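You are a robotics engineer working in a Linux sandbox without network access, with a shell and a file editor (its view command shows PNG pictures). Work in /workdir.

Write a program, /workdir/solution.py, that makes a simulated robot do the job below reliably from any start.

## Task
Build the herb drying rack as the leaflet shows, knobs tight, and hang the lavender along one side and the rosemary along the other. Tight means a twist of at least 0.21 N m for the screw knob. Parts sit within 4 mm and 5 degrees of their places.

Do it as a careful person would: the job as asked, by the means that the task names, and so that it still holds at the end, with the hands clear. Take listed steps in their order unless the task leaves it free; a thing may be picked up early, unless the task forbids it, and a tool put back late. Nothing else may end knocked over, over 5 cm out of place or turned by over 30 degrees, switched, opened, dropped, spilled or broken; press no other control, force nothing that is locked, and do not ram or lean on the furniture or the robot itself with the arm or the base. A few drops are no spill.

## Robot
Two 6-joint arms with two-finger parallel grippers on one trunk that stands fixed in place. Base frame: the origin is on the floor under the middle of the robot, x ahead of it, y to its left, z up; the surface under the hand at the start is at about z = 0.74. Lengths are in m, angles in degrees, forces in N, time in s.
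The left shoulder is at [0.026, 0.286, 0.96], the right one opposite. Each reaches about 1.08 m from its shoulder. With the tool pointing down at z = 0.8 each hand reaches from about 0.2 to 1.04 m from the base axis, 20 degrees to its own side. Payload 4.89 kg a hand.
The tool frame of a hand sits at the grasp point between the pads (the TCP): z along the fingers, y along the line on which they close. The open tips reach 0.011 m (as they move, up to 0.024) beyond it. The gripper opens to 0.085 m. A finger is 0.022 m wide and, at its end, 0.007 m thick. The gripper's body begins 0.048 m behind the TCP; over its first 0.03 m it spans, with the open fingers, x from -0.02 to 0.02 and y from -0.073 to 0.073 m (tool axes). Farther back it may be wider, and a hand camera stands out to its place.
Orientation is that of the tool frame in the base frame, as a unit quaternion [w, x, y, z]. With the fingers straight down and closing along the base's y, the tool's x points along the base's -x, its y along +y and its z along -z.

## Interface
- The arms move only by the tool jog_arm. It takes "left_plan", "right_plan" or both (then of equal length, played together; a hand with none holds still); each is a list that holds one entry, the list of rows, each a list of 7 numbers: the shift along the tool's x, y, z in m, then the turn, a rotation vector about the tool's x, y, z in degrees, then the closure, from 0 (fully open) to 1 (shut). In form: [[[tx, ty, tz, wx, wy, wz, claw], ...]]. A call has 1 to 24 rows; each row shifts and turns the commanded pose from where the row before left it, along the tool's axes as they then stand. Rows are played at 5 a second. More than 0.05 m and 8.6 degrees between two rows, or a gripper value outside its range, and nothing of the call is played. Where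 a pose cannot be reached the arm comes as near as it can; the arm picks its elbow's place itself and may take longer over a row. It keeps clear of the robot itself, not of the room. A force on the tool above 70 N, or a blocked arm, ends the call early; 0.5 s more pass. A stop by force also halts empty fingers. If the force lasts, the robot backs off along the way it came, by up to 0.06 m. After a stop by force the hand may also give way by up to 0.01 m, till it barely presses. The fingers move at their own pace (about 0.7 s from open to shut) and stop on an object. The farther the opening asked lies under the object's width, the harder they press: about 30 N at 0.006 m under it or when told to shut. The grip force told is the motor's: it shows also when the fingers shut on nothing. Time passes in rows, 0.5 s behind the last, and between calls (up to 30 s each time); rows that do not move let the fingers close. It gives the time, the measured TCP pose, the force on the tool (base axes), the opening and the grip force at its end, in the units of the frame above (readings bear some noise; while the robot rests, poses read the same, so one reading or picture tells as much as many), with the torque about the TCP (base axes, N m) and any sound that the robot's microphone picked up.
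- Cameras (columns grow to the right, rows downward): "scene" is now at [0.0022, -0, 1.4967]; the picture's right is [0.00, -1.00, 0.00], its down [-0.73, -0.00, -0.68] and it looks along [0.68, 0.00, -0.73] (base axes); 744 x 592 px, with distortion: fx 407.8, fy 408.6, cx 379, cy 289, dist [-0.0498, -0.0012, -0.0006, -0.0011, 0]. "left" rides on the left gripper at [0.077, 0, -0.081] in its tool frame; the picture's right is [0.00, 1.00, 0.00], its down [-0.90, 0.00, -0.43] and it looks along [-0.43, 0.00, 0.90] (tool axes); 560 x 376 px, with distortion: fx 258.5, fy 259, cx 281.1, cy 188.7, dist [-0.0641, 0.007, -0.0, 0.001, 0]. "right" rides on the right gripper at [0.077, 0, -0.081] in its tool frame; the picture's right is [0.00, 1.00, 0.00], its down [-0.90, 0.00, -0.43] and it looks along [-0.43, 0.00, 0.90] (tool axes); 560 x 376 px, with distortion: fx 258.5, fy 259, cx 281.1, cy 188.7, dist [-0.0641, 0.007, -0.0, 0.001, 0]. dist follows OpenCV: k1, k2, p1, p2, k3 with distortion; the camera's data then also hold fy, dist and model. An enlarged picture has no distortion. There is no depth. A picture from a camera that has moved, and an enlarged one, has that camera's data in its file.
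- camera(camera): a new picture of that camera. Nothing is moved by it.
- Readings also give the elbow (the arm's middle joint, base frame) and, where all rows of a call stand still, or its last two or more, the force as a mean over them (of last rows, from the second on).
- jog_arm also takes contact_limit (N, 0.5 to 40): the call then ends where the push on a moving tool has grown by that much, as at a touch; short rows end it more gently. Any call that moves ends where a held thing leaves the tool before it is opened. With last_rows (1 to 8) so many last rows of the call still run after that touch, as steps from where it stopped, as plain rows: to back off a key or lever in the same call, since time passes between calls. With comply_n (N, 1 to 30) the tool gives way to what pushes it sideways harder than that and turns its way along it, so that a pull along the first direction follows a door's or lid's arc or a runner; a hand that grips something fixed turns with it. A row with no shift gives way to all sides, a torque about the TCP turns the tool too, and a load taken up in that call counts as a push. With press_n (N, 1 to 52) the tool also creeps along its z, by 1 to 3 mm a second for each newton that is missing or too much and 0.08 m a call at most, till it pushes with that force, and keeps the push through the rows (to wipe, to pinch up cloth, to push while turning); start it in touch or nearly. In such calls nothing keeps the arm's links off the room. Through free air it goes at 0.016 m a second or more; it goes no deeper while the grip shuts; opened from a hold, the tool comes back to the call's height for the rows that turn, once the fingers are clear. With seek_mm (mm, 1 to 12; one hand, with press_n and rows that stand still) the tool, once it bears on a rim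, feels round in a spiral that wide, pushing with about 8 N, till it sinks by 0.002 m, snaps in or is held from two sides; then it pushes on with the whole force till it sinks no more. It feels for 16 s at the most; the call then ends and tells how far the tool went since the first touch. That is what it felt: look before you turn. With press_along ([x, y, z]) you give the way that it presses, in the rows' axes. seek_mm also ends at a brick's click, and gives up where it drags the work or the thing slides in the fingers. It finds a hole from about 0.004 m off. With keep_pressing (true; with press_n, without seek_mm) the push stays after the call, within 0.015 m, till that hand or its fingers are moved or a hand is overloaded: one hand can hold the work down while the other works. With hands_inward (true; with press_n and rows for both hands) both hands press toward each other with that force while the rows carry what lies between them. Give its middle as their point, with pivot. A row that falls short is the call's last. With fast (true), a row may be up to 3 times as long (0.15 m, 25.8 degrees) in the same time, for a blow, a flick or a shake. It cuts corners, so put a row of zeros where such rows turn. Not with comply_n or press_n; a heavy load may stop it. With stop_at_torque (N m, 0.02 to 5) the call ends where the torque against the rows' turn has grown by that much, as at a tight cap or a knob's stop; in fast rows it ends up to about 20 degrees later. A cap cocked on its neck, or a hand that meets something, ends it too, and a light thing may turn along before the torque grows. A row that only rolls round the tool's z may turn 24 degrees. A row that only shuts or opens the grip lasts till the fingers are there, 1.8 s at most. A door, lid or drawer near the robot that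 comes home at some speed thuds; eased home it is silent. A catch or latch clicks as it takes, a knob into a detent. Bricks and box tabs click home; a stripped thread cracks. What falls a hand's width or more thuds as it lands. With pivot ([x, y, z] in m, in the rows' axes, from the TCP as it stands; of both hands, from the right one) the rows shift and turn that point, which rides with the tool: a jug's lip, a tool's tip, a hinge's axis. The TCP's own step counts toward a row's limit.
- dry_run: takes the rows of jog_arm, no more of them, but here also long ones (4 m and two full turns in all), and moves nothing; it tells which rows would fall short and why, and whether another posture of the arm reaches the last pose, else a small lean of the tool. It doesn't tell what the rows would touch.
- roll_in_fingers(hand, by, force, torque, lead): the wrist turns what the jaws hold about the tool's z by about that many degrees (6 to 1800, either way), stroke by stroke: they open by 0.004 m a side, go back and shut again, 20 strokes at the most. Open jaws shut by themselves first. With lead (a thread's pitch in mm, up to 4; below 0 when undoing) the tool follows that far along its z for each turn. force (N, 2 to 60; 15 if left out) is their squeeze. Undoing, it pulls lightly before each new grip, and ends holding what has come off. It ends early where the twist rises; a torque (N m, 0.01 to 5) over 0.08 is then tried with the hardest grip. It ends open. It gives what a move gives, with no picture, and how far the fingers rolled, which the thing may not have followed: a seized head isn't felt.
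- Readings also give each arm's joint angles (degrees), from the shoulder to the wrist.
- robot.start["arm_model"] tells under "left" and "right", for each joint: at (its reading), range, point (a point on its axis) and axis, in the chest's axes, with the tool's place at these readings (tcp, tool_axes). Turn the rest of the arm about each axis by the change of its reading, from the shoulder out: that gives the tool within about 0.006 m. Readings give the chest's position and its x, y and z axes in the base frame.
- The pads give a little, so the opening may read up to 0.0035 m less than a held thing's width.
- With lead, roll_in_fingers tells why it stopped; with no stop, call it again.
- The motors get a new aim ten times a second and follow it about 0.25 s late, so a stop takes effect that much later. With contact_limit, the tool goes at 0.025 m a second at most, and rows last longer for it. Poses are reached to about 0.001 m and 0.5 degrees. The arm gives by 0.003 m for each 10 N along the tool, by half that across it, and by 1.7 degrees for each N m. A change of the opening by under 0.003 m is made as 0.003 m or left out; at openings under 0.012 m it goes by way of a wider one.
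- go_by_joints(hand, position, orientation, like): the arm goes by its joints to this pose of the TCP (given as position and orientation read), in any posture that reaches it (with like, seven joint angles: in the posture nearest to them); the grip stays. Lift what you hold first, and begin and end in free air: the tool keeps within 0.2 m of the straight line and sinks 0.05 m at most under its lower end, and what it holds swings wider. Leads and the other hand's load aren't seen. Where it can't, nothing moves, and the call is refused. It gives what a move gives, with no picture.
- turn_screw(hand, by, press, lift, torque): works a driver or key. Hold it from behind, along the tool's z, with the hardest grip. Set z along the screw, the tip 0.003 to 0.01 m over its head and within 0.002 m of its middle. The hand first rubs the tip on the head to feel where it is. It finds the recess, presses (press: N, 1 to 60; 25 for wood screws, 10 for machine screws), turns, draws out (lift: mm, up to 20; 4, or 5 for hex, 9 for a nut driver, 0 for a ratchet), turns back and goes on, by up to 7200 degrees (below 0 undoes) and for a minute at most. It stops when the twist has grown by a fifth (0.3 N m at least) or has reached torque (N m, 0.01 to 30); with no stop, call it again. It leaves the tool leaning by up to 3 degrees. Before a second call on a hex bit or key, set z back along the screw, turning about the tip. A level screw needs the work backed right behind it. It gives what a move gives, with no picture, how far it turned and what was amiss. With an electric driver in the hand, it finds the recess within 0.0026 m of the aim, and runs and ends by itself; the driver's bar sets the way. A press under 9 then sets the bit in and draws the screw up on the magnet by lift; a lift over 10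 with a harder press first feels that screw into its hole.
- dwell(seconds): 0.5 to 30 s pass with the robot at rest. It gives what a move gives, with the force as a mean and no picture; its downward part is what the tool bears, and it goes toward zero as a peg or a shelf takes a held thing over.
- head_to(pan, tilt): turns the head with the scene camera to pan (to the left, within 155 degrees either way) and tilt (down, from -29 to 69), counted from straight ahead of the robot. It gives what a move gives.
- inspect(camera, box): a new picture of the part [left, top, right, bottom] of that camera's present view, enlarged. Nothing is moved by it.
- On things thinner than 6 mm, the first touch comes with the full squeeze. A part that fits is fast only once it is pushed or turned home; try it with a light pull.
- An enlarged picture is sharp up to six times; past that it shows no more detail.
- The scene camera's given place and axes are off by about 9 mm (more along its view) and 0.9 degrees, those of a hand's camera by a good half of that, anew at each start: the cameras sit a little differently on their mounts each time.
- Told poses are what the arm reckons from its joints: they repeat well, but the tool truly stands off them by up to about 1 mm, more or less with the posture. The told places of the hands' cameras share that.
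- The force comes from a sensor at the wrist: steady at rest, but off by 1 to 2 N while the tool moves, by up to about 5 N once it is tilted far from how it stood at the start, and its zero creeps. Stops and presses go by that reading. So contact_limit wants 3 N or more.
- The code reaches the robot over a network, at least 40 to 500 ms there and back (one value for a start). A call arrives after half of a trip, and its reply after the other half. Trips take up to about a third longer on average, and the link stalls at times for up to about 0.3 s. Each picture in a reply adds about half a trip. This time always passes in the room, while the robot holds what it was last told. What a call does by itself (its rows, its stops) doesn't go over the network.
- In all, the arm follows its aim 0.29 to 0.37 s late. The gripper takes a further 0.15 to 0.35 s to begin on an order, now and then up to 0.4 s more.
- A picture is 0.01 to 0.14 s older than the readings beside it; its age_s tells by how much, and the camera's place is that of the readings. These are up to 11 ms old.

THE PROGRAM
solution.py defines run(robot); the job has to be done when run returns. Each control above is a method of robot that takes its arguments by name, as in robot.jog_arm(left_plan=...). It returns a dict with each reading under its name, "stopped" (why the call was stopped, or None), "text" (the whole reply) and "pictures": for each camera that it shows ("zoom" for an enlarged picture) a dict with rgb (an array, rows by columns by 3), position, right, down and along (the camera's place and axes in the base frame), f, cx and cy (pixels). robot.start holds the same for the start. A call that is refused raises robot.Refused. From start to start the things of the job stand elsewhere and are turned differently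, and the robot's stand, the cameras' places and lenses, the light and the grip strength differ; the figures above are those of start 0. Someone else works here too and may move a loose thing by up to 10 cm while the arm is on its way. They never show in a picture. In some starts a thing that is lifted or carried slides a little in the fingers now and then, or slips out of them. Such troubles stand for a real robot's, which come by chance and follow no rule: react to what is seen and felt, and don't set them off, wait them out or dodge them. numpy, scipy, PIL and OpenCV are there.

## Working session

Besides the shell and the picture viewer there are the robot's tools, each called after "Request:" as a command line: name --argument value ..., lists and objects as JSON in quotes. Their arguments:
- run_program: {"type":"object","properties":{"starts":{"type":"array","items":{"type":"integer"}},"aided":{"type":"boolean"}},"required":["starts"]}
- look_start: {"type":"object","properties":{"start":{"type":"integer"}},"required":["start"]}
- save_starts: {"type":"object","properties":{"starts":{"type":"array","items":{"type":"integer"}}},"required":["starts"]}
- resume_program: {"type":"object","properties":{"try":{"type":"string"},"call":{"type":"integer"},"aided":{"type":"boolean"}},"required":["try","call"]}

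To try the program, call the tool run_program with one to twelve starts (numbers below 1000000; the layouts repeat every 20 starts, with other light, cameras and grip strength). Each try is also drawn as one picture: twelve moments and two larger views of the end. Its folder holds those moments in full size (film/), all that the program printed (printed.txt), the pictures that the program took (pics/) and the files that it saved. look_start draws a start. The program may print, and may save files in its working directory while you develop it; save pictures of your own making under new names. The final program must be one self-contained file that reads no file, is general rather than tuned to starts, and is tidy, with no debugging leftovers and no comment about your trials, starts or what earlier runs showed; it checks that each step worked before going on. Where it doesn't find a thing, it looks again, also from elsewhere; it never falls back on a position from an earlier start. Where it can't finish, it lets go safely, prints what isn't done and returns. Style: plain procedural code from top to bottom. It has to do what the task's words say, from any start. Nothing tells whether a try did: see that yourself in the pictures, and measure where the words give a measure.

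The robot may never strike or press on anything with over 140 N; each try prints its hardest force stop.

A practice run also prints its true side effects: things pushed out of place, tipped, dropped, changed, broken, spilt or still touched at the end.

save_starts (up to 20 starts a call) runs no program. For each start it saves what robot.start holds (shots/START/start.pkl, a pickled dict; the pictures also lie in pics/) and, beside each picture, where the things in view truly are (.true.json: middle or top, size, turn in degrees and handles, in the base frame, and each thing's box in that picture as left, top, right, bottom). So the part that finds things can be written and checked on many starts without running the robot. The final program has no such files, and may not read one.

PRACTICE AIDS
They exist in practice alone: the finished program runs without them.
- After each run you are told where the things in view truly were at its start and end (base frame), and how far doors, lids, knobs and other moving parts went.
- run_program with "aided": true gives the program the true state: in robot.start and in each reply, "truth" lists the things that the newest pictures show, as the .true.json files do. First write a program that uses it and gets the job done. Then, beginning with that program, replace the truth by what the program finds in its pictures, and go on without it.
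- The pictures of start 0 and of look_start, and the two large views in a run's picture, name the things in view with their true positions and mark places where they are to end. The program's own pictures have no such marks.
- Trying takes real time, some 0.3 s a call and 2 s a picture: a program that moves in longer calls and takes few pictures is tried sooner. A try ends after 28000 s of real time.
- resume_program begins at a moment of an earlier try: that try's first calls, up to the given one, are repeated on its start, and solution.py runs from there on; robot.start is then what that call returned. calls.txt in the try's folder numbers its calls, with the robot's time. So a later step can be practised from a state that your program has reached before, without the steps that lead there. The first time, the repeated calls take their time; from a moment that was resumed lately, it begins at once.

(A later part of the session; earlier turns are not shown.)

```bash
cd /workdir && sed -n 1,520p src/e_steps.py
```

```text
def outline_of(kind):
    return {"base": base_outline, "dish": dish_outline, "post": post_outline, "rail": rail_outline,
            "knob": knob_outline, "lying post": lying_post_outline, "lying knob": fallen_knob_outline,
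            UPTURNED: fallen_knob_outline, STANDING: collar_outline}.get(kind, bunch_outline)


def resting(kind, x, y, yaw, floor):
    """The pose of a part that rests on a support at the height floor."""
    if kind in HERBS:
        return np.array([x, y, floor + COLLAR_RADIUS]), turn([0, 0, yaw]) @ turn([0, -93, 0])
    middle, half = EXTENTS[kind]
    if kind == "lying knob":
        return chain(flat(x, y, floor + half[0], yaw), (((BOSS_HEIGHT - KNOB_HEIGHT) / 2, 0, 0), turn([0, -90, 0])))
    return flat(x, y, floor + half[2] - middle[2], fold(yaw, 180, -30))


def over_base(place, margin=0.0):
    return (np.abs(within(S["base"], place)) < np.array(BASE_SIZE) / 2 + margin)[:2].all()


def worth(kind, score, x, y, yaw):
    """A find's score; more for a part of the rack on the tray.

    None for what lies far in front of the tray or behind it, and for a knob whose colour may be that of the base.
    """
    pose, half = S["tray"]
    place = within(pose, [x, y, 0])
    if "knob" in kind and over_base([x, y, 0], 0.005):
        return 0
    on_tray = kind in WIDTHS and kind not in HERBS and (np.abs(place) < half)[:2].all()
    behind = 0.1 if kind == "lying post" and place[1] > -half[1] else 0.025
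    return score * (1 + on_tray) * (-half[0] - 0.06 < x - pose[0][0] < half[0] + behind)


def spot(pic, kind, low, high, least=0.0):
    """The rough poses of the parts of a kind that the picture shows, the likeliest first.

    A dish or a post that was lost may also lie on the base.
    """
    floor = support_under(kind)
    found = [(floor, *entry) for entry in search(pic, kind, low, high, floor)]
    if kind in ("dish", "lying post") and S["dropped"]:
        top = S["base"][0][2]
        found += [(top, *entry) for entry in search(pic, kind, low, high, top)]
        found = [entry for entry in found if over_base([*entry[2:4], top]) == (entry[0] == top)]
    found = sorted((entry for entry in found if worth(kind, *entry[1:])), key=lambda entry: -worth(kind, *entry[1:]))
    log("spot", kind, [np.round(f[1:], 3).tolist() for f in found[:6]])  #DBG
    return [resting(kind, x, y, yaw, floor) for floor, score, x, y, yaw in found if score > least]


def survey():
    """A picture of the whole table from the scene camera."""
    park(*HANDS)
    return look("scene", corners((0.7, 0.05, S["table"]), (0.27, 0.6, 0)))


def find_tray(pic):
    """The pose and the half sizes of the blue tray of parts; its x points away from the robot."""
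    grid = plan_grid(TABLE_LOW, TABLE_HIGH)
    blue = cv2.morphologyEx(np.uint8(plan_view(pic, "blue", grid, S["table"]) > 0.6), cv2.MORPH_OPEN, np.ones((2, 2)))
    shapes = cv2.findContours(cv2.dilate(blue, np.ones((7, 7))), cv2.RETR_EXTERNAL, cv2.CHAIN_APPROX_SIMPLE)[0]
    if not shapes or max(map(cv2.contourArea, shapes)) * CELL ** 2 < 0.03:
        raise Trouble("the tray of parts is not in sight")
    box = cv2.boxPoints(cv2.minAreaRect(max(shapes, key=cv2.contourArea)))[:, ::-1] * CELL + grid[0, 0]
    pose = flat(*box.mean(0), 0, fold(np.degrees(np.arctan2(*(box[1] - box[0])[::-1])), 90))
    return pose, np.abs(within(pose, np.c_[box, np.zeros(4)])).max(0) - 3 * CELL


def support_under(kind):
    return S["table"] + TRAY_FLOOR * (kind != "base")


def note_parts(pic, kinds):
    for kind in kinds:
        S["seen"][kind] = spot(pic, kind, TABLE_LOW, TABLE_HIGH)[:6]


def viewpoint(target, yaw, height, back):
    """A tool pose at a height over the target, and back from it so that the camera comes more nearly over it."""
    axes = down(yaw)
    return target - back * axes[:, 0] + height * UP, axes


def look_from_above(view, height, points=None):
    """A picture by the left hand from this view.  From afar the hand comes at the height over the table."""
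    near = gap(tool("left")[0], view[0]) < 0.07
    travel("left", view, min(height, view[0][2] - S["table"]) if near else max(height, 0.27))
    return look("left", points)


def grasp_yaw(kind, part):
    if kind in LYING.values():
        return fold(yaw_of(part[1]) + 180, 360)
    return fold(yaw_of(part[1]), 90) if kind == "post" else fold(yaw_of(part[1]), 180, -30)


def other_side(kind):
    """The pose of a part's underside in the part's frame, and the other way round."""
    return 2 * np.array(EXTENTS[kind][0]), turn([180, 0, 0])


def nearer(pic, pose, rise):
    """The pose moved toward the camera till it lies that much higher."""
    sight = pose[0] - pic["pose"][0]
    return pose[0] + rise * sight / sight[2], pose[1]


def tumbled(pic, kind, rough):
    """Poses that a long part may have after a fall: shifted, propped on other things, the rail also upside down."""
    shifts, rolls = ([0], (0, 12, -12, 25, -25)) if kind == "dish" else (np.linspace(-0.03, 0.03, 7), [0])
    levels = [(0, [0]), (0.012, (0, 6, -6)), (0.026, (0, 7, -7, 14, -14))]
    if rough[0][2] > S["table"] + 0.04:
        levels = [(0, (0, 5, -5)), (0.014, (0, 7, -7)), (-0.012, (0, 9, -9, 17, -17))]
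    poses = [pose for level, tilts in levels
             for pose in around(nearer(pic, rough, level), shifts, [0], [0], rolls, tilts)]
    return poses + [chain(pose, other_side(kind)) for pose in poses if kind == "rail"]


def measure(pic, kind, rough):
    """The exact pose of a resting part from its rough one, or None where its edges are not there.

    The part may also lie on another one, and so be nearer to the camera.
    """
    starts = [nearer(pic, rough, level) for level in (0, 0.012, 0.026)]
    tilt = 1.5 if kind in ("dish", "rail") else 0.3
    spreads = [0.005, 0.005, 0.002, tilt, tilt, 0.01 if kind == "knob" else 3]
    if kind in HERBS:
        spreads = [0.002, 0.003, 0.004, 3, 1, 0.01]
    elif kind == "post":
        starts = around(rough, [0], [0], [0], [0], [0], (0, 15, -15, 30, -30, 45))
    elif kind == "base":
        starts = around(rough, np.arange(-3, 4) * 0.009, (0, -0.012, 0.012))
    elif kind == STANDING:
        starts = around(rough, *[(0, -0.009, 0.009, -0.018, 0.018)] * 2)
        spreads = [0.003, 0.003, 0.002, 0.01, 0.01, 0.01]
    elif kind == "lying knob":
        foot = at(rough, (BOSS_HEIGHT - KNOB_HEIGHT) / 2 * UP) - EXTENTS[kind][1][0] * UP
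        starts = [resting(kind, *foot[:2], yaw, foot[2]) for yaw in range(0, 360, 20)] + [(foot, down(0))]
        spreads = [0.003, 0.004, 0.003, 8, 2, 0.01]
    part, support = fit_part([pic], outline_of(kind), starts, spreads)
    if support < 0.85 and (kind == "lying post" or kind in ("dish", "rail") and S["dropped"]):
        spreads = [0.003, 0.003, 0.003, 3, 2, 2]
        part, support = fit_part([pic], outline_of(kind), [part] + tumbled(pic, kind, rough), spreads)
    return part if support > (0.64 if kind in ("base", "post") else 0.72) else None


def look_closely(hand, kind, guess):
    """Goes over a guessed pose and follows the part there till it is in plain view.  Gives its pose, or None."""
    height, back = {"base": (0.23, 0.0), "dish": (0.08, 0.04), "post": (0.07, 0.03), "rail": (0.13, 0.02),
                    "knob": (0.06, 0.05), "lying knob": (0.06, 0.04), "lying post": (0.12, 0.0),
                    STANDING: (0.07, 0.05)}.get(kind, (0.1, 0.0))
    for _ in range(3):
        yaw = grasp_yaw(kind, guess)
        view = leaned(hand, viewpoint(guess[0], np.clip(yaw, -WRIST_YAW, WRIST_YAW), height, back))
        while clearance(view, opening(hand)) < 0.012:
            view = leaned(hand, raised(view, 0.02))
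        for other in HANDS:
            if other != hand and gap(tool(other)[0], view[0]) < 0.2:
                park(other)
        travel(hand, view, 0.27 if gap(tool(hand)[0], guess[0]) > 0.08 or clearance(tool(hand), OPEN) < 0.06 else 0)
        pic = S["view"] = look(hand)
        roughs = [guess]
        if kind == "post" or guess[0][2] < S["table"] + 0.1:
            roughs = spot(pic, kind, guess[0] - 0.13, guess[0] + 0.13, LEAST_SCORES[kind])[:5]
        roughs = sorted(roughs, key=lambda rough: gap(rough[0], guess[0])) + [guess] * (kind in ("base", "rail"))
        part = next(filter(None, (measure(pic, kind, rough) for rough in roughs)), None)
        if part is None:
            return None
        if gap(part[0], guess[0]) < 0.02 and (kind == "knob" or abs(fold(grasp_yaw(kind, part) - yaw, 360)) < 20):
            break
        guess = part
    return part


def locate(hand, kind):
    """Finds a loose part: where one was seen, else by a new look over the table, else by flying over it."""
    for stage in range(6):
        if stage == 1:
            note_parts(survey(), [kind])
        elif stage > 1:
            flyer, across = (("left", 0.3), ("left", 0.55), ("right", -0.2), ("right", -0.5))[stage - 2]
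            park(*(other for other in HANDS if other != flyer))
            place = np.array([S["tray"][0][0][0] + 0.04, across, S["table"] + 0.33])
            travel(flyer, (place, down(-90 if flyer == "left" else 90)), 0.3)
            note_parts(look(flyer), [kind])
            if flyer != hand:
                park(flyer)
        for _ in range(min(3, len(S["seen"][kind]))):
            guess = S["seen"][kind].pop(0)
            part = gap(guess[0], SHOULDERS[hand]) < 0.96 and look_closely(hand, kind, guess)
            if part:
                S["seen"][kind] = [part] + [other for other in S["seen"][kind] if gap(other[0], part[0]) > 0.025]
                return part
    raise Missing(f"no loose {kind} can be found within reach")


# ------------------------------------------------------------------------------------------------------- getting ready

def begin(robot):
    lens = robot.start["pictures"]
    S.clear()
    S.update(robot=robot, reply=robot.start, lens=lens, scene=pose_of(lens["scene"]), table=TABLE, base=None,
             gentle=np.mean(GENTLE_OPENINGS), aim={}, claw={}, held={}, placed={}, spare=None, home=None,
             knocks=0, dropped=False, seen={kind: [] for kind in [*EXTENTS, STANDING]},
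             bias={hand: (np.zeros(3), np.eye(3)) for hand in HANDS},
             error={camera: np.zeros(6) for camera in lens},
             grey={camera: grey_point(lens[camera]) for camera in lens})
    for hand in HANDS:
        S["aim"][hand] = tool(hand)
        set_opening(hand, 0.04)


def calibrate_on_pads(hand):
    """Finds how the hand's camera sits on its mount from its view of the finger pads.  Gives that picture."""
    for _ in range(3):
        outline = at(tool(hand), pad_outline(opening(hand)))
        pic = look(hand, outline.reshape(-1, 1, 3) + corners((0, 0, 0), 0.006))
        outline, fits = at(pic["tool"], pad_outline(pic["opening"])), []
        for start in np.c_[np.mgrid[-1:2, -1:2, -1:2].reshape(3, -1).T * [0.005, 0.005, 0.007], np.zeros((27, 3))]:
            change, support, merit = fit_edges([pic], lambda v: [(outline, nudged(pic["told"], start + v))],
                                               [0.002, 0.002, 0.003, 0.4, 0.4, 0.4], past_fingers=False)
            fits.append((merit, support, start + change))
        _, support, error = max(fits, key=lambda fit: fit[0])
        log("pads", hand, round(support, 2), (error * [1e3, 1e3, 1e3, 1, 1, 1]).round(2))  #DBG
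        if support > 0.8:
            S["error"][hand] = error
            return pic
        move(hand, (S["aim"][hand][0], turn([0, 0, -40]) @ S["aim"][hand][1]))
    raise Trouble(f"the {hand} camera does not show the finger pads clearly")


def calibrate_on_base(pads, base):
    """Refines the left camera's error and the base's pose from two opposite views.  Sets the table's height."""
    views = []
    for yaw in (55, -95):
        travel("left", viewpoint(base[0], yaw, 0.23, 0.0), 0.26)
        views.append(look("left", at(base, corners((0, 0, 0), (0.18, 0.085, 0)))))
    S["error"]["left"], S["base"] = agree_on(pads, views, flat(*base[0], yaw_of(base[1])))
    S["table"] = S["base"][0][2] - BASE_SIZE[2]


def agree_on(pads, views, base):
    """The camera's error and the base's pose with which the picture of the pads and the views of the base agree."""
    pics, spreads = [pads] + views, np.array(MOUNT_SPREADS + [0.004, 0.004, 0.004, 1])
    outlines = [pad_outline(pads["opening"])] + [base_outline(within(base, view["pose"][0])) for view in views]
    alone = [pads["tool"]] + [fit_part([view], base_outline, around(base, (0, -0.004, 0.004), [0]),
                                       [0.003, 0.003, 0.002, 0.3, 0.3, 1])[0] for view in views]
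    targets = [project(pic, at(pose, outline), nudged(pic["told"], S["error"]["left"]))
               for pic, pose, outline in zip(pics, alone, outlines)]

    def moved(v):
        return nudged(base, np.r_[v[6:9], 0, 0, v[9]])

    def model(v):
        return [(at(pads["tool"] if pic is pads else moved(v), outline), nudged(pic["told"], v[:6]))
                for pic, outline in zip(pics, outlines)]

    def misses(shares):
        return np.concatenate([0.5 * (project(pic, *shape) - target).ravel()
                               for pic, shape, target in zip(pics, model(shares * spreads), targets)] + [shares])

    first = least_squares(misses, np.zeros(10)).x * spreads
    change, support, _ = fit_edges(pics, lambda v: model(first + v), spreads / 4, past_fingers=False)
    log("cal", ((first + change)[:6] * [1e3, 1e3, 1e3, 1, 1, 1]).round(2), round(support, 2), (1e3 * moved(first + change)[0]).round(1))  #DBG
    if support < 0.7:
        raise Trouble("the views of the base do not agree")
    return (first + change)[:6], moved(first + change)


def get_ready():
    """Looks the table over, calibrates the cameras and notes where the parts are."""
    pic = survey()
    S["tray"] = find_tray(pic)
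    note_parts(pic, ["base"])
    calibrate_on_pads("right")
    pads = calibrate_on_pads("left")
    calibrate_on_base(pads, locate("left", "base"))
    starts = around(S["base"], (0, -0.018, 0.018), (0, -0.018, 0.018))
    seen, support = fit_part([pic], base_outline, starts, [0.007, 0.007, 0.003, 0.3, 0.3, 0.7])
    if support > 0.7:
        S["error"]["scene"][:3] += (S["base"][0] - seen[0]) @ pic["pose"][1]
        pic["pose"] = nudged(pic["told"], S["error"]["scene"])
        S["tray"] = find_tray(pic)
    note_parts(pic, STEPS)


def farthest_reach(base):
    """How far from the left shoulder the work on a rack with this base goes."""
    places = at(base, [(s * x, t * y, 0) for s in (-1, 1) for t in (-1, 1) for x, y in ((SOCKET_AT, 0), (0.08, 0.05))])
    return max(gap(place, SHOULDERS["left"]) for place in places)


def room_around(base):
    """The least distances from the base to the tray of parts, to the herbs' tray and to the trays' front."""
    tray, half = S["tray"]
    rim = at(base, frame((0, 0, 0), BASE_SIZE[0] / 2, BASE_SIZE[1] / 2, 30, 12, 0)[:, 0])
    herbs = [at(bunch, -z * UP) for kind in HERBS for bunch in S["seen"][kind][:4] for z in (0, 0.07, BUNCH_LENGTH)]
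    on_tray = within(tray, rim)[:, :2]
    return np.array([(np.abs(on_tray) - half[:2]).max(1).min(),
                     min([np.linalg.norm(rim[:, :2] - herb[:2], axis=1).min() - 0.045 for herb in herbs], default=1.0),
                     on_tray[:, 0].min() + half[0]])


def bring_base_near():
    """Where the rack would stand beyond the left arm's reach, pulls the base nearer by the rib between its recesses."""
    def moved(change):
        return base[0] + [change[0], change[1], 0], turn([0, 0, change[2]]) @ base[1]

    def cost(change):
        beyond = max(0, farthest_reach(moved(change)) - RACK_REACH + 0.02)
        return np.hypot(*change[:2]) + abs(change[2]) / 300 + 5 * beyond

    base = S["base"]
    if farthest_reach(base) < RACK_REACH:
        return
    least = np.minimum(room_around(base) - 0.001, [0.025, 0.015, 0.0])
    changes = np.mgrid[-0.2:0.001:0.01, -0.04:0.2:0.01, -20:21:10].reshape(3, -1).T
    change = next(change for change in sorted(changes, key=cost)
                  if all((room_around(moved(share * change)) > least).all() for share in (0.5, 1)))
    log("shift", change, farthest_reach(base), farthest_reach(moved(change)), room_around(base), room_around(moved(change)))  #DBG
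    if farthest_reach(base) < farthest_reach(moved(change)) + 0.005:
        return
    rib = base[0] + (tip_reach(0.02) - RECESS_DEPTH) * UP, down(fold(yaw_of(base[1]) + 90, 180))
    travel("left", raised(rib, 0.012), 0.26, width=0.02)
    feel("left", raised(rib, -0.004), step=0.003)
    if abs(tool("left")[0][2] - rib[0][2]) < 0.0035:
        move("left", raised(tool("left"), 0.0012))
        if 0.004 < grip("left", 0) < 0.012:
            hold = chain(inverse(S["aim"]["left"]), base)
            feel("left", chain(moved(change), inverse(hold)), limit=18)
            base = chain(tool("left"), hold)
        grip("left", 0.025)
    S["seen"]["base"] = [flat(*base[0], yaw_of(base[1]))]
    find_base()


def find_base():
    """Finds the base anew.  What is mounted on it has gone along with it."""
    S["seen"]["base"].append(S["base"])
    old, found = S["base"], locate("left", "base")
    S["base"] = flat(*found[0][:2], old[0][2], fold(yaw_of(found[1]), 180, yaw_of(old[1])))
    S["placed"] = {key: chain(S["base"], chain(inverse(old), part)) for key, part in S["placed"].items()}


# ------------------------------------------------------------------------------------------------ taking and holding

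def holding(hand):
    """Whether the hand still has what it took."""
    return hand in S["held"] and opening(hand) > S["held"][hand]["least"] and squeeze(hand) > 2


def shut_on(hand, kind, free_push):
    """Shuts the fingers.  Shuts them anew where they squeeze a bunch amiss, or where their tips bear on something."""
    wide = S["claw"][hand]
    for last in (False, False, True):
        asked = S["gentle"]
        grip(hand, asked * (kind in HERBS))
        bearing = push(hand) > free_push + 3 and not S["held"]
        if kind in HERBS and not S["held"] and not bearing and squeeze(hand) > 2:
            S["gentle"] = np.clip(asked + (squeeze(hand) - GENTLE_FORCE) / JAW_STIFFNESS, *GENTLE_OPENINGS)
        if last or not (bearing or S["gentle"] > asked + 0.0005):
            return opening(hand)
        grip(hand, OPEN * (1 - wide))
        if bearing:
            move(hand, drawn_back(tool(hand), 0.001))


def close_on(hand, kind, part, grasp, margin, outline):
    """Takes a part by a grasp that is given in the part's frame; herbs only gently.

    The part is measured once more on the way in.  With the view before, that gives its place in all directions.
    """
    width, lead = WIDTHS[kind], 0.045 if kind == "post" else 0.028
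    before, height = drawn_back(chain(part, grasp), lead), S["aim"][hand][0][2] - S["table"]
    way = poses_between(S["aim"][hand], at_height(before, S["table"] + height), 0.01)
    clear = all(clearance(pose, width + 2 * margin) > 0 for pose in way)
    travel(hand, before, 0 if S["held"] else height if clear else max(height, 0.27), width=width + 2 * margin)
    size = 0.012 + np.minimum(EXTENTS[kind][1], [1, 1, 0.03])
    pics = [S["view"], look(hand, at(part, corners((0, 0, -0.01), size)))]
    spreads = {bunch_outline: [0.0013, 0.003, 0.003, 1.5, 1.5, 0.01],
               collar_outline: [0.003, 0.003, 0.001, 0.01, 0.01, 0.01],
               knob_outline: [0.003, 0.003, 0.003, 0.01, 0.01, 0.01],
               lying_post_outline: [0.003, 0.003, 0.004, 0.5, 1.5, 2],
               fallen_knob_outline: [0.002, 0.003, 0.002, 3, 1, 0.01]}.get(outline, [0.003, 0.003, 0.003, 0.3, 0.3, 2])
    part, support = fit_part(pics, outline, [part], spreads)
    if support < 0.35:
        raise Trouble(f"the {kind} is no longer where it was seen")
    grasp, free_push = chain(part, grasp), push(hand)
    if feel(hand, drawn_back(grasp, lead - 0.005), grasp):
        if np.linalg.norm(tool(hand)[0] - grasp[0]) > (0.012 if kind == "lying post" else 0.004):
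            move(hand, before)
            raise Trouble(f"the fingers met something on their way to the {kind}")
    least = width - (0.0033 if kind in HERBS else 0.0045)
    if not (least < shut_on(hand, kind, free_push) < width + 0.003 and squeeze(hand) > 2):
        grip(hand, width + 2 * margin)
        move(hand, before)
        raise Trouble(f"the fingers did not shut on the {kind}")
    place, axes = chain(inverse(tool(hand)), part)
    inside = place * [1, 0, 1], axes
    S["held"][hand] = {"kind": kind, "pose": inside, "taken": inside, "least": least, "from": part}
    S["seen"][kind] = [other for other in S["seen"][kind] if np.linalg.norm(other[0] - part[0]) > 0.025]


def let_go(hand, margin=0.005):
    grip(hand, WIDTHS[S["held"].pop(hand)["kind"]] + 2 * margin)


def along_rim(part):
    """The yaw at which the fingers shut along the tray's rim, where the part lies near that."""
    tray, half = S["tray"]
    to_end, to_side = np.abs(half - np.abs(within(tray, part[0])))[:2]
    return yaw_of(tray[1]) - 90 * (to_side < min(to_end, 0.035))


def crowded(knob):
    """Whether the last view shows another part where the fingers would come down beside a knob that is so turned."""
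    spots = at(knob, [(x, s * y, -0.005) for x in (-0.011, 0, 0.011) for y in (0.02, 0.025) for s in (-1, 1)])
    pic = S["view"]
    return sum(sample(colour_map(pic, name), project(pic, spots)[None]).sum() for name in ("brown", "wood")) > 0.7


def squared(kind, part):
    """A part's pose, turned to suit the wrist; level, unless the part clearly leans."""
    if kind in ("dish", "rail", "lying post") and lean_of(part[1]) > 2.5:
        return chain(part, flat(0, 0, 0, 180 * (abs(fold(yaw_of(part[1]), 360, -30)) > 90)))
    return flat(*part[0], yaw_of(part[1]) if kind in HERBS else grasp_yaw(kind, part))


def take_from_above(kind, part, attempt=0):
    """The left hand takes a part that stands upright or lies on its face.  Later attempts vary the grasp."""
    if kind == "dish" and S["dropped"]:
        part = part if reach_into(part) else chain(part, other_side(kind))
        move("left", drawn_back(tool("left"), 0.04))
    side = other_side(kind) if part[1][2, 2] < 0 else flat(0, 0, 0, 0)
    face, spins, leans, alongs = squared(kind, chain(part, side)), (0, 180), (0,), (0,)
    if kind == "post":
        spins = (0, -90, 90, 180)
    elif kind == "knob":
        face = flat(*face[0], along_rim(part) + (0, 90, 45, -45)[attempt % 4])
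        spins = sorted((0, 45, -45, 90, -90, 135, -135, 180),
                       key=lambda spin: crowded(chain(face, flat(0, 0, 0, spin))))
    elif kind in HERBS:
        spins, leans = (0,), (0, 8, -8, 16, -16) if ("rail", 0) in S["placed"] else (0,)
    else:
        wish = 0.02 * (0, 1, -1)[attempt % 3] * (1 + attempt // 2 * (kind != "dish"))
        shares = np.linspace(-1, part[1][2, 2] > 0, 5) if kind == "dish" else np.linspace(-1, 1, 13)
        alongs = sorted(shares * (EXTENTS[kind][1][0] - 0.014), key=lambda along: abs(along - wish))
    choices = [(chain(face, flat(0, 0, 0, spin)),
                drawn_back(((along, 0, -DEPTHS[kind]), turn([0, lean, 0]) @ down(0)), tip_reach(WIDTHS[kind])))
               for along in alongs for lean in leans for spin in spins]
    choices = [choice for choice in choices if abs(yaw_of(chain(*choice)[1])) < WRIST_YAW]
    rooms = [min(clearance(pose, WIDTHS[kind] + 0.01), 0.002 if reachable("left", pose) else -0.003)
             for pose in (chain(*choice) for choice in choices)]
    if max(rooms) < -0.004:
        raise Trouble(f"there is no room for the hand around the {kind}")
    face, grasp = choices[np.argmax(rooms)]
    outline = collar_outline if kind in HERBS else outline_of(kind)
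    close_on("left", kind, chain(face, side), chain(side, grasp), 0.009 if kind == "post" else 0.0045, outline)


def reach_into(dish):
    """Lowers the fingers into a dish.  Tells whether they got in, which they do not where it is upside down."""
    inside = chain(squared("dish", dish), ((tip_reach(0.02) - 0.011) * UP, down(0)))
    travel("left", drawn_back(inside, 0.025), 0.06, width=0.02)
    return not feel("left", inside)


def shift_dish(dish, way):
    """Pushes a dish a little sideways from inside, to make room for the fingers beside it."""
    if reach_into(dish):
        feel("left", nudged(S["aim"]["left"], np.array([0, 0.025 * way, 0, 0, 0, 0])), limit=5.0)
    move("left", raised(tool("left"), 0.03))


def held_out(height, yaw):
    """The right hand's pose for giving something to the left hand."""
    tray, half = S["tray"]
    return np.array([tray[0][0] - half[0] + 0.12, -0.2, S["table"] + height]), turn([45, 0, 0]) @ down(yaw)


def take_over(kind):
    """The left hand takes a part by its top out of the right hand, at right angles to that hand."""
    if not holding("right"):
        raise Trouble(f"the {kind} slipped out of the fingers")
    part, outline, margin = held_part("right"), outline_of(kind), 0.009 if kind == "post" else 0.006
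    view, size, spreads = (0.08, 0.0), np.add(EXTENTS[kind][1], 0.02), [0.002, 0.002, 0.003, 1, 2, 1]
    if kind not in ("dish", "rail"):
        part = part[0], turn([-45, 0, 0])
    starts = around(part, [0], [0], (0, -0.006, -0.012))
    if kind in HERBS:
        outline, view, size, spreads = collar_outline, (0.045, 0.065), 0.028, [0.002, 0.003, 0.0005, 0.01, 0.01, 0.01]
        starts = around(part, [0], (0, -0.006, 0.006), [-0.0015])
    travel("left", chain(part, viewpoint(0 * UP, 0, *view)), 0.33, width=WIDTHS[kind] + 0.02)
    S["view"] = look("left", at(part, corners((0, 0, 0), size)))
    part, support = fit_part([S["view"]], outline, starts, spreads)
    if support < 0.55:
        raise Trouble(f"the {kind} is not as it should be in the right hand")
    close_on("left", kind, part, ((tip_reach(WIDTHS[kind]) - DEPTHS[kind]) * UP, down(0)), margin, outline)
    inside = S["held"]["left"]["pose"][0], down(0)
    S["held"]["left"].update(pose=inside, taken=inside)
    let_go("right", 0.006)
    move("right", drawn_back(S["aim"]["right"], 0.12))


def take_bunch(kind):
    """The right hand lifts a bunch by the lower end of its collar and holds it out; the left takes the upper end."""
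    lower_end = np.array([tip_reach(WIDTHS[kind]) - 0.0072, 0, -0.023]), ACROSS
    bunch = locate("right", kind)
    if clearance(chain(bunch, lower_end), 0.032) < 0:
        raise Missing(f"there is no room for the right hand around the {kind}")
    close_on("right", kind, bunch, lower_end, 0.006, bunch_outline)
    move("right", leaned("right", raised(S["aim"]["right"], 0.07)))
    travel("right", held_out(0.28, 90), 0.2)
    take_over(kind)


def pass_upturned(kind):
    """The right hand takes hold of the freer end of an upturned part that the left hand holds."""
    held, width, half = S["held"]["left"], WIDTHS[kind], EXTENTS[kind][1]
```

```bash
cd /workdir && sed -n 520,1051p src/e_steps.py
```

```text
    held, width, half = S["held"]["left"], WIDTHS[kind], EXTENTS[kind][1]
    if inverse(held["pose"])[0][0] > 0.01:
        held["pose"] = chain(held["pose"], flat(0, 0, 0, 180))
    by_end = np.array([half[0] - 0.028 + tip_reach(width), 0, -half[2]]), ACROSS
    carry(chain(held_out(0.44, -90), inverse(by_end)), 0.33)
    grasp = chain(held_part(), by_end)
    travel("right", drawn_back(grasp, 0.045), 0.47, width=OPEN)
    if feel("right", grasp) or not width - 0.0045 < grip("right", 0) < width + 0.003:
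        grip("right", OPEN)
        move("right", drawn_back(grasp, 0.1))
        raise Trouble(f"the right hand did not get hold of the {kind}")
    S["held"]["right"] = {**held, "pose": inverse(by_end)}


def pass_post():
    """The right hand looks which end of the post in the left hand has the stud, and grips its other two sides."""
    def look_past_fingers(points=None):
        pic = look("right", points)
        pic["held"] = covered(pic, [at(tool("left"), corners((0, 0, -0.01), (0.013, 0.025, 0.036)))])
        return pic

    half = POST_SIDE / 2
    carry(chain((held_out(0.33, 0)[0], turn([-45, 0, 0]) @ down(0)), S["held"]["left"]["pose"]), 0.33)
    post = chain(held_part(), ((0, -half, -half), turn([90, 0, 0])))
    travel("right", chain(post, viewpoint(0 * UP, 0, 0.13, 0.0)), 0.4, width=0.06)
    S["view"] = look_past_fingers()
    starts = around(post, np.linspace(-0.03, 0.03, 7), np.arange(-1, 4) * 0.007)
    post, support = fit_part([S["view"]], lying_post_outline, starts, [0.004, 0.003, 0.0007, 0.5, 0.3, 3])
    if support < 0.55:
        raise Trouble("the post is not as it should be in the left hand")
    ends = [(np.array([s * POST_LENGTH / 2, 0, -half]), turn([0, s * 90, 0])) for s in (-1, 1)]
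    studs = [fit_part([look_past_fingers(at(top, corners(0.012 * UP, 0.025)))], stud_outline,
                      around(top, [0], [0], np.linspace(-0.012, 0.012, 9)), [0.0015, 0.0015, 0.002] + [0.01] * 3)[1]
             for top in (chain(post, end) for end in ends)]
    if max(studs) < max(0.65, min(studs) + 0.15):
        raise Trouble("it is not plain which end of the post has the stud")
    top, taken = ends[np.argmax(studs)], within(post, tool("left")[0])[0]
    along = max(at(top, np.outer((-0.075, -0.11, -0.16), UP))[:, 0], key=lambda x: min(abs(x - taken), 0.045))
    grasp = np.array([along, 0, tip_reach(POST_SIDE) - POST_SIDE]), down(0)
    move("right", drawn_back(chain(post, grasp), 0.1))
    close_on("right", "lying post", post, grasp, 0.008, lying_post_outline)
    S["held"]["right"].update(kind="post", pose=chain(S["held"]["right"]["pose"], top))


def regrasp(kind):
    """Gets a part that the left hand holds the wrong way upright into that hand, by way of the right one."""
    if "left" in S["held"]:
        pass_post() if kind == "post" else pass_upturned(kind)
        let_go("left", 0.008)
        move("left", drawn_back(tool("left"), 0.19))
    yaw = 90 if S["held"]["right"]["pose"][1][0, 2] < 0 else -90
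    move("right", (tool("right")[0], held_out(0, yaw)[1]))
    take_over(kind)
    park("right")


def standing_room(kind):
    """Where a part is stood up, turned so that a level hand can come to it along the part's x.

    A knob is too low for that hand, so it is stood on the rail, between two slots.
    """
    if kind != "knob":
        place = S["spare"] + UP * (POST_LENGTH if kind == "post" else BUNCH_LENGTH)
        return flat(*place, np.degrees(np.arctan2(*(SHOULDERS["left"] - place)[1::-1])) - 40)
    rail = S["placed"]["rail", 0]
    x, y, _ = within(rail, SHOULDERS["left"])
    side, slant = np.sign(y), np.clip(np.degrees(np.arctan2(x, abs(y))), -25, 25)
    place = at(rail, (side * np.mean(SLOTS_AT[1:3]), side * 0.012, KNOB_HEIGHT))
    return flat(*place, yaw_of(rail[1]) + side * (90 - slant))


def stand_up(kind):
    """Takes a part that lies on its side, swings the hand up till the part is upright, and sets it down.

    A knob that stands on its head is first laid on its side, and a part that lies the wrong way round for the wrist is
    first turned.  Tells whether the part now stands.
    """
    name, goal, becomes = LYING[kind], standing_room(kind), STANDING if kind in HERBS else kind
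    part = locate("left", name)
    tips, leans, spin = np.array([-0.005, 0, -0.007]), (12, 0, 24, 36), 0
    yaw = grasp_yaw(name, part)
    if part[1][2, 2] < -0.7:
        becomes, name, tips, leans = name, UPTURNED, (BOSS_HEIGHT - KNOB_HEIGHT + 0.001) * UP, (-90,)
        goal = resting(becomes, *goal[0][:2], yaw_of(goal[1]), goal[0][2] - KNOB_HEIGHT)
    elif abs(yaw) > WRIST_YAW:
        swing = turn([0, 0, np.sign(yaw) * (WRIST_YAW - 8) - yaw])
        becomes, goal, spin = name, (part[0], swing @ part[1]), 180
    grasps = [drawn_back((tips, turn([0, -lean, 0]) @ ACROSS @ turn([0, 0, spin])), tip_reach(WIDTHS[name]))
              for lean in leans]
    grasp = next((grasp for grasp in grasps if clearance(chain(part, grasp), WIDTHS[name] + 0.01) > 0
                  and reachable("left", chain(part, grasp))), None)
    if grasp is None:
        raise Missing(f"there is no room for the hand around the {name}")
    close_on("left", name, part, grasp, 0.004, outline_of(name))
    carry(raised(goal, 0.02), 0.41)
    feel("left", holder_of(raised(goal, -0.008)), limit=3.0)
    let_go("left")
    stands = becomes != LYING[kind]
    S["seen"][becomes].insert(0, flat(*goal[0], 0) if stands else goal)
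    back = drawn_back(tool("left"), 0.05)
    move("left", back, at_height(back, S["table"] + 0.36))
    return stands


def holder_of(goal, hand="left"):
    """The pose of the tool that puts its part at the goal."""
    return chain(goal, inverse(S["held"][hand]["pose"]))


def held_part(hand="left"):
    return chain(tool(hand), S["held"][hand]["pose"])


def holds_upright():
    held = S["held"].get("left")
    return bool(held) and held["kind"] != "lying post" and held["pose"][1][2, 2] < -0.8


def carry(goal, height):
    check_grip()
    travel("left", holder_of(goal), height)
    check_grip()


def check_grip():
    if not holding("left"):
        raise Trouble("the part slipped out of the fingers")


def check_hold(pic):
    """Measures how the part now sits in the left hand, where it may have slid or swung, and what it hides."""
    held = S["held"]["left"]
    kind, was = held["kind"], chain(pic["tool"], held["taken"])
    outline = held_post_outline if kind == "post" else outline_of(kind)
    swings, shift, swing = ((0, 6, -6), 0.001, 1.5) if kind in LONG else ([0], 0.0005, 0.01)
    starts = around(was, [0], [0], np.arange(0, -DEPTHS[kind], -0.004), [0], swings)
    part, support = fit_part([pic], outline, starts, [shift, 0.0004, 0.0015, 0.3, swing, 0.3])
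    box = corners(*EXTENTS[kind])
    if support > 0.55:
        slight = kind == "dish" and np.abs(at(part, box) - at(was, box)).max() < 0.0022
        held["pose"] = held["taken"] if slight else chain(inverse(pic["tool"]), part)
    part = chain(pic["tool"], held["pose"])
    pic["held"] = covered(pic, [at(part, outline(within(part, pic["pose"][0]))[:, 0])])


def check_base(pic):
    """The base's pose, measured past the held part."""
    base, support = fit_part([pic], base_outline, [S["base"]], lying(0.003, 0.5))
    if support < 0.6:
        raise Trouble("the base is not where it was")
    return base


def set_down(goal, above):
    """Lowers the held part to above its goal, lines it up, and goes on till it touches.  Gives how high it then is."""
    pose, foot = holder_of(goal), -POST_LENGTH * UP * (S["held"]["left"]["kind"] == "post")
    if not feel("left", raised(pose, above)):
        for _ in range(4):
            move("left", raised(pose, above))
            miss = (at(goal, foot) - at(held_part(), foot)) * [1, 1, 0]
            log("miss", (1e3 * miss).round(1))  #DBG
            if np.linalg.norm(miss) < 0.0006:
                break
            pose = pose[0] + 0.6 * miss, pose[1]
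        feel("left", raised(S["aim"]["left"], -above + 1.5 * NOT_BORNE), limit=3.0)
    check_grip()
    log("set_down", (1e3 * (at(held_part(), foot) - at(goal, foot))).round(1))  #DBG
    return tool("left")[0][2] - pose[0][2]


def insert(seat, shown, rim, entered, look_from):
    """Lowers the held part into its seat.  Where it lands on the rim instead, lifts it, looks again and tries anew.

    seat(picture) gives the goal; shown are the points to look at; rim, entered and look_from are heights over the goal.
    """
    kind = S["held"]["left"]["kind"]
    for x, y in ((0, 0), (0, 0), (1, 0), (-1, 0), (0, 1), (0, -1)):
        whole = at(chain(tool("left"), S["held"]["left"]["taken"]), 1.1 * corners(*EXTENTS[kind]))
        pic = look("left", None if shown is None else np.r_[shown, whole])
        check_hold(pic)
        goal = seat(pic)
        height = set_down((at(goal, (0.0012 * x, 0.0012 * y, 0)), goal[1]), rim + 0.005)
        if kind == "knob" and height >= entered:
            play({"left": [[0.0] * 6] * 8}, press_n=4)
            height = held_part()[0][2] - goal[0][2]
        if NOT_BORNE < height < entered:
            return goal
        move("left", raised(S["aim"]["left"], look_from - height))
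    raise Trouble(f"the {kind} does not go into its seat")


def put_back(hand):
    """Puts what the hand holds where it first was, or else where the first dish was."""
    held, place = S["held"][hand], S["held"][hand]["from"]
    name, upright = held["kind"], hand == "left" and holds_upright()
    if upright and name in ("post", *HERBS):
        place, name = flat(*standing_room(name)[0], 0), STANDING if name in HERBS else name
    elif upright:
        place = S["home"] or place
    elif hand == "right" and name not in HERBS:
        place = raised(held_part(hand), -0.3)
    source = holder_of(place, hand)
    above = leaned(hand, at_height(source, max(S["aim"][hand][0][2], S["table"] + 0.28)))
    travel(hand, above, 0.41 if hand == "left" else 0.28)
    feel(hand, raised(source, 0.03), step=0.045) or feel(hand, raised(source, -0.003))
    let_go(hand)
    move(hand, leaned(hand, raised(S["aim"][hand], 0.06)))
    S["seen"][name].insert(0, place)


# ---------------------------------------------------------------------------------------------------------- the steps
# For each kind of part, one function puts it in its place, and one looks at that place from above.  The latter gives
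# the pose at which the part is seen, the support of that fit, and the pose that it should have.

def recess(base, side):
    return flat(*at(base, (side * RECESS_AT, 0, DISH_SIZE[2] - RECESS_DEPTH)), fold(yaw_of(base[1]), 180, -30))


def set_dish(side):
    carry(raised(recess(S["base"], side), 0.035), 0.26)
    insert(lambda pic: recess(check_base(pic), side), None, RECESS_DEPTH, 0.0027, 0.035)
    let_go("left")


def inspect_dish(side):
    goal = recess(S["base"], side)
    S["view"] = look_from_above(viewpoint(goal[0], yaw_of(goal[1]), 0.1, 0.02), 0.26)
    return *fit_part([S["view"]], dish_outline, [goal], [0.003, 0.003, 0.002, 2, 2, 2]), goal


def socket(base, side):
    return flat(*at(base, (side * SOCKET_AT, 0, POST_LENGTH - SOCKET_DEPTH)), fold(yaw_of(base[1]), 90))


def set_post(side):
    start, goal = S["aim"]["left"], socket(S["base"], side)
    others = [pose for (kind, _), pose in S["placed"].items() if kind == "post"] or S["seen"]["post"][:1]
    in_the_way = any(gap(place, other[0]) < 0.05 for place in np.linspace(start[0], goal[0], 30) for other in others)
    move("left", leaned("left", raised(start, 0.04)))
    carry(raised(goal, SOCKET_DEPTH + 0.018), 0.41 if in_the_way else 0.27)
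    insert(lambda pic: socket(check_base(pic), side), at(goal, corners((0, 0, -0.06), (0.02, 0.02, 0.125))),
           SOCKET_DEPTH - 0.0007, 0.012, SOCKET_DEPTH + 0.018)
    let_go("left", 0.009)


def inspect_post(side):
    goal = socket(S["base"], side)
    S["view"] = look_from_above(viewpoint(goal[0], yaw_of(goal[1]), 0.07, 0.02), 0.26,
                                at(goal, corners((0, 0, -0.03), (0.02, 0.02, 0.06))))
    return *fit_part([S["view"]], post_outline, [goal], [0.003, 0.003, 0.001, 0.5, 0.5, 2]), goal


def on_studs():
    tips = [at(S["placed"]["post", side], STUD_LENGTH * UP) for side in (-1, 1)]
    yaw = fold(np.degrees(np.arctan2(*(tips[1] - tips[0])[1::-1])), 180, -30)
    return flat(*np.mean(tips, 0) + (RAIL_SIZE[2] - STUD_LENGTH) * UP, yaw)


def set_rail(_):
    carry(raised(on_studs(), 0.045), 0.29)
    insert(lambda pic: on_studs(), None, STUD_LENGTH, 0.007, 0.045)
    let_go("left")


def inspect_rail(_):
    goal = S["placed"].get(("rail", 0)) or on_studs()
    S["view"] = look_from_above(viewpoint(goal[0], fold(yaw_of(goal[1]) + 90, 180), 0.1, 0.0), 0.29)
    starts = around(goal, [0], (0, -0.006, 0.006))
    return *fit_part([S["view"]], rail_outline, starts, [0.003, 0.003, 0.002, 1, 1, 2]), goal


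def on_rail(side):
    return flat(*at(S["placed"]["rail", 0], (side * SOCKET_AT, 0, KNOB_HEIGHT)), 0)


def set_knob(side):
    def on_stud(pic):
        rail, support = fit_part([pic], rail_end_outline(side), [S["placed"]["rail", 0]], lying(0.003, 1))
        if support < 0.4:
            raise Trouble("the rail is not where it was")
        post = flat(*at(rail, (side * SOCKET_AT, 0, -RAIL_SIZE[2])), 0)
        stud, support = fit_part([pic], stud_outline, [post], [0.0007, 0.0007, 0.0001, 0.01, 0.01, 0.01])
        return raised(stud if support > 0.6 else post, RAIL_SIZE[2] + KNOB_HEIGHT)

    goal = on_rail(side)
    if np.linalg.norm(held_part()[0] - goal[0]) > 0.009:
        carry(raised(goal, 0.04), 0.29)
        insert(on_stud, at(goal, corners((0, 0, 0.005), (0.03, 0.035, 0.04))), STUD_LENGTH - RAIL_SIZE[2] + 0.0005,
               0.009, 0.04)
    if not tighten():
        raise Trouble("the knob did not get tight")


def tighten():
    """Rolls the knob in the left hand till it is tight, then rises and unwinds the wrist.  Tells whether it is."""
    S["held"].pop("left")
    wound = S["reply"]["left_joint angles"][-1]
    for _ in range(5):
        S["reply"] = S["robot"].roll_in_fingers(hand="left", by=1800, lead=1.0, torque=KNOB_TORQUE)
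        log_move("left", "roll")  #DBG
        if S["reply"]["stopped"]:
            break
    why = S["reply"]["stopped"] or ""
    tight = "torque asked" in why or any(float(twist) > TIGHT_ENOUGH for twist in re.findall(r"([\d.]+) N m", why))
    S["aim"]["left"] = tool("left")
    set_opening("left", 0.045)
    unwind = (S["reply"]["left_joint angles"][-1] - wound) / 15
    play({"left": [[0, 0, -0.015, 0, 0, 0]] * 2 + [[0, 0, 0, 0, 0, unwind]] * 15 + [[0.0] * 6]})
    return tight


def inspect_knob(side):
    """Also measures the rail anew, which has play till the knobs are tight."""
    rail, support, _ = inspect_rail(0)
    if support > 0.5:
        S["placed"]["rail", 0] = rail
    log("rail on base", (1e3 * within(S["base"], rail[0])).round(1), round(fold(yaw_of(rail[1]) - yaw_of(S["base"][1]), 180), 2))  #DBG
    goal = on_rail(side)
    S["view"] = look_from_above(viewpoint(goal[0], 0, 0.04, 0.0), 0.26, at(goal, corners((0, 0, 0), 0.025)))
    starts = around(goal, [0], [0], (0, 0.005, 0.01))
    return *fit_part([S["view"]], knob_outline, starts, [0.0015, 0.0015, 0.002, 0.01, 0.01, 0.01]), goal


def pocket(rail, which):
    side, slot = which
    place = at(rail, (side * slot, side * POCKET_AT, COLLAR_LENGTH - POCKET_DEPTH))
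    return flat(*place, fold(yaw_of(rail[1]) + 90, 180))


def hang(which):
    """Brings the bunch's neck into the slot from the side and lowers the collar into the pocket."""
    def look_at_slot():
        pic = look("left", at(held_part(), corners((0, 0, -0.01), (0.04, 0.05, 0.015))))
        check_hold(pic)
        seen, support = fit_part([pic], rail_outline, [rail], lying(0.0015, 0.2))
        return pocket(seen if support > 0.45 else rail, which)

    def beside(distance):
        return goal[0] + distance * which[0] * rail[1][:, 1] + 0.0095 * UP, goal[1]

    rail = S["placed"]["rail", 0]
    goal, blocked = pocket(rail, which), False
    if np.linalg.norm(held_part()[0] - goal[0]) < 0.015:
        move("left", holder_of(at_height(held_part(), beside(0)[0][2])))
    else:
        carry(beside(0.04), 0.395 if gap(tool("left")[0], goal[0]) > 0.05 else 0)
        goal = look_at_slot()
        move("left", holder_of(beside(0.026)))
        blocked = feel("left", holder_of(beside(0)), limit=3.0)
    check_grip()
    if blocked or set_down(look_at_slot(), 0.007) < NOT_BORNE:
        move("left", holder_of(beside(0.04)))
        raise Trouble("the bunch does not go into its slot")
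    let_go("left", 0.004)


def inspect_bunch(which):
    goal = pocket(S["placed"]["rail", 0], which)
    set_opening("left", 0.04)
    pics = [look_from_above(viewpoint(goal[0], yaw_of(goal[1]), 0.05, back), 0.26,
                            at(goal, corners((0, 0, -0.005), (0.025, 0.025, 0.01)))) for back in (0.0, 0.06)]
    S["view"] = pics[-1]
    starts = around(goal, (0, -0.006, 0.006, -0.012, 0.012))
    return *fit_part(pics, collar_outline, starts, [0.002, 0.002, 0.002, 1, 1, 0.01]), goal


# For each kind: the two functions, and how far off its place and how much tilted the part may be seen.
STEPS = {"dish": (set_dish, inspect_dish, 0.003, 2.0), "post": (set_post, inspect_post, 0.006, 2.5),
         "rail": (set_rail, inspect_rail, 0.005, 2.0), "knob": (set_knob, inspect_knob, 0.004, 3.0),
         **{herb: (hang, inspect_bunch, 0.0028, 8.0) for herb in HERBS}}


# ------------------------------------------------------------------------------------------------------------- the job

def withdraw():
    """After something went wrong: notes where a part was lost, and has the right hand lay back what it holds."""
    for hand in HANDS:
        S["aim"][hand] = tool(hand)
        if hand in S["held"] and not holding(hand):
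            kind, lost = S["held"][hand]["kind"], held_part(hand)
            S["seen"][kind].insert(0, resting(kind, *lost[0][:2], yaw_of(lost[1]) + 180, support_under(kind)))
            if kind in HERBS and hand == "left":
                floor = S["table"] + BASE_SIZE[2] * over_base(lost[0])
                S["seen"][STANDING] = [flat(*lost[0][:2], floor + BUNCH_LENGTH, yaw_of(lost[1]))]
            let_go(hand)
            S["dropped"] = True
    if "right" in S["held"] and S["held"]["right"]["kind"] in HERBS:
        empty_hands()


def empty_hands():
    """Puts down what a hand holds, with the other one out of its way, and takes both away."""
    for hand in HANDS:
        if hand not in S["held"] and np.linalg.norm(tool("left")[0] - tool("right")[0]) < 0.3:
            move(hand, drawn_back(S["aim"][hand], 0.08))
            park(hand)
    for hand in list(S["held"]):
        put_back(hand)
    park(*HANDS)


def fallen_on_base(name):
    """A part that has fallen onto the base, where it may be in the way of the next one, or None."""
    guesses = [guess for guess in spot(survey(), name, TABLE_LOW, TABLE_HIGH, 0.2) if over_base(guess[0], 0.03)]
    return next(filter(None, (look_closely("left", name, guess) for guess in guesses[:2])), None)


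def fetch(kind, attempt):
    """Gets a part into the left hand."""
    name = {"dish": "dish", "post": "lying post"}.get(kind)
    fallen = name and S["dropped"] and fallen_on_base(name)
    if fallen:
        return take_from_above(name, fallen, attempt)
    try:
        if kind not in HERBS:
            part = locate("left", kind)
        else:
            part = S["seen"][STANDING] and look_closely("left", STANDING, S["seen"][STANDING].pop())
            if not part:
                return take_bunch(kind)
            S["seen"][STANDING].append(part)
    except Missing:
        if kind == "post":
            return take_from_above("lying post", locate("left", "lying post"), attempt)
        if kind not in LYING:
            raise
        if not stand_up(kind):
            stand_up(kind)
        raise Trouble(f"the {kind} had to be stood up first")
    if kind == "dish" and attempt in (3, 5, 7):
        shift_dish(part, 1 if attempt == 3 else -1)
        part = locate("left", kind)
    take_from_above(kind, part, attempt)
    S["seen"][STANDING].clear()
    S["home"] = S["home"] or S["held"]["left"]["from"]
    if kind == "dish" and (S["spare"] is None or part[0][0] > S["spare"][0]):
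        S["spare"] = np.r_[part[0][:2], support_under(kind)]


def install(kind, which):
    """Fetches a part, puts it in its place and looks at it there, with new attempts where something goes wrong."""
    put, inspect, far, tilted = STEPS[kind]
    looks = failures = 0
    S.update(home=None, dropped=False)
    for attempt in range(12):
        try:
            log("==", kind, which, attempt, S["reply"]["time"])  #DBG
            withdraw()
            if S["held"] and (failures > 1 or not (holds_upright() or kind in LONG)):
                empty_hands()
                find_base()
                failures = 0
            if not S["held"] and looks:
                part, support, _ = inspect(which)
                looks = looks - 1 if support > 0.5 else 0
                if support > 0.5:
                    take_from_above(kind, part)
                failures = 0
            if not S["held"]:
                fetch(kind, attempt)
            failures += 1
            if not holds_upright():
                regrasp(kind)
            looks = 2
            put(which)
            part, support, goal = inspect(which)
            log("confirm", kind, which, (1e3 * within(goal, part[0])).round(1), turn_between(goal[1], part[1]).round(1), round(support, 2))  #DBG
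            if support > 0.5 and np.linalg.norm(part[0] - goal[0]) < far and lean_of(part[1]) < tilted:
                S["placed"][kind, which] = part
                return
            S["seen"][kind].insert(0, resting(kind, *goal[0][:2], yaw_of(goal[1]), support_under(kind)))
            raise Trouble(f"the {kind} does not sit in its place")
        except Trouble as why:
            print(f"Trying again: {why}.")
            log("TROUBLE", why)  #DBG
    raise Missing(f"a {kind} could not be put in its place")


def repeat(step):
    for _ in range(3):
        try:
            return step()
        except Trouble as why:
            print(f"Trying again: {why}.")
            log("TROUBLE", why)  #DBG
    raise Missing("the base could not be measured and brought within reach")


def build():
    repeat(get_ready)
    for _ in range(3):
        repeat(bring_base_near)
    save_state("ready")  #DBG
    ends = sorted((-1, 1), key=lambda side: -gap(at(S["base"], (side * SOCKET_AT, 0, 0)), SHOULDERS["left"]))
    for kind in ("dish", "post"):
        for side in ends:
            install(kind, side)
        save_state(kind)  #DBG
    install("rail", 0)
    save_state("rail")  #DBG
    for side in (-1, 1):
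        install("knob", side)
    save_state("knobs")  #DBG
    hang_herbs()


def hang_herbs():
    rail = S["placed"]["rail", 0]
    far = max((-1, 1), key=lambda side: gap(at(rail, (0, side * 0.05, 0)), SHOULDERS["left"]))
    for kind, side in zip(HERBS, (far, -far)):
        for slot in SLOTS_AT:
            install(kind, (side, slot))


def finish():
    for _ in range(2):
        try:
            withdraw()
            return empty_hands()
        except (Trouble, Missing, S["robot"].Refused) as why:
            print(f"The hands are not yet free: {why}.")


def run(robot):
    begin(robot)
    try:
        build()
        print("The rack is built and the herbs are hung.")
    except (Trouble, Missing, robot.Refused) as why:
        log("FAILED", why)  #DBG
        print(f"Not finished: {why}.")
    finish()
```

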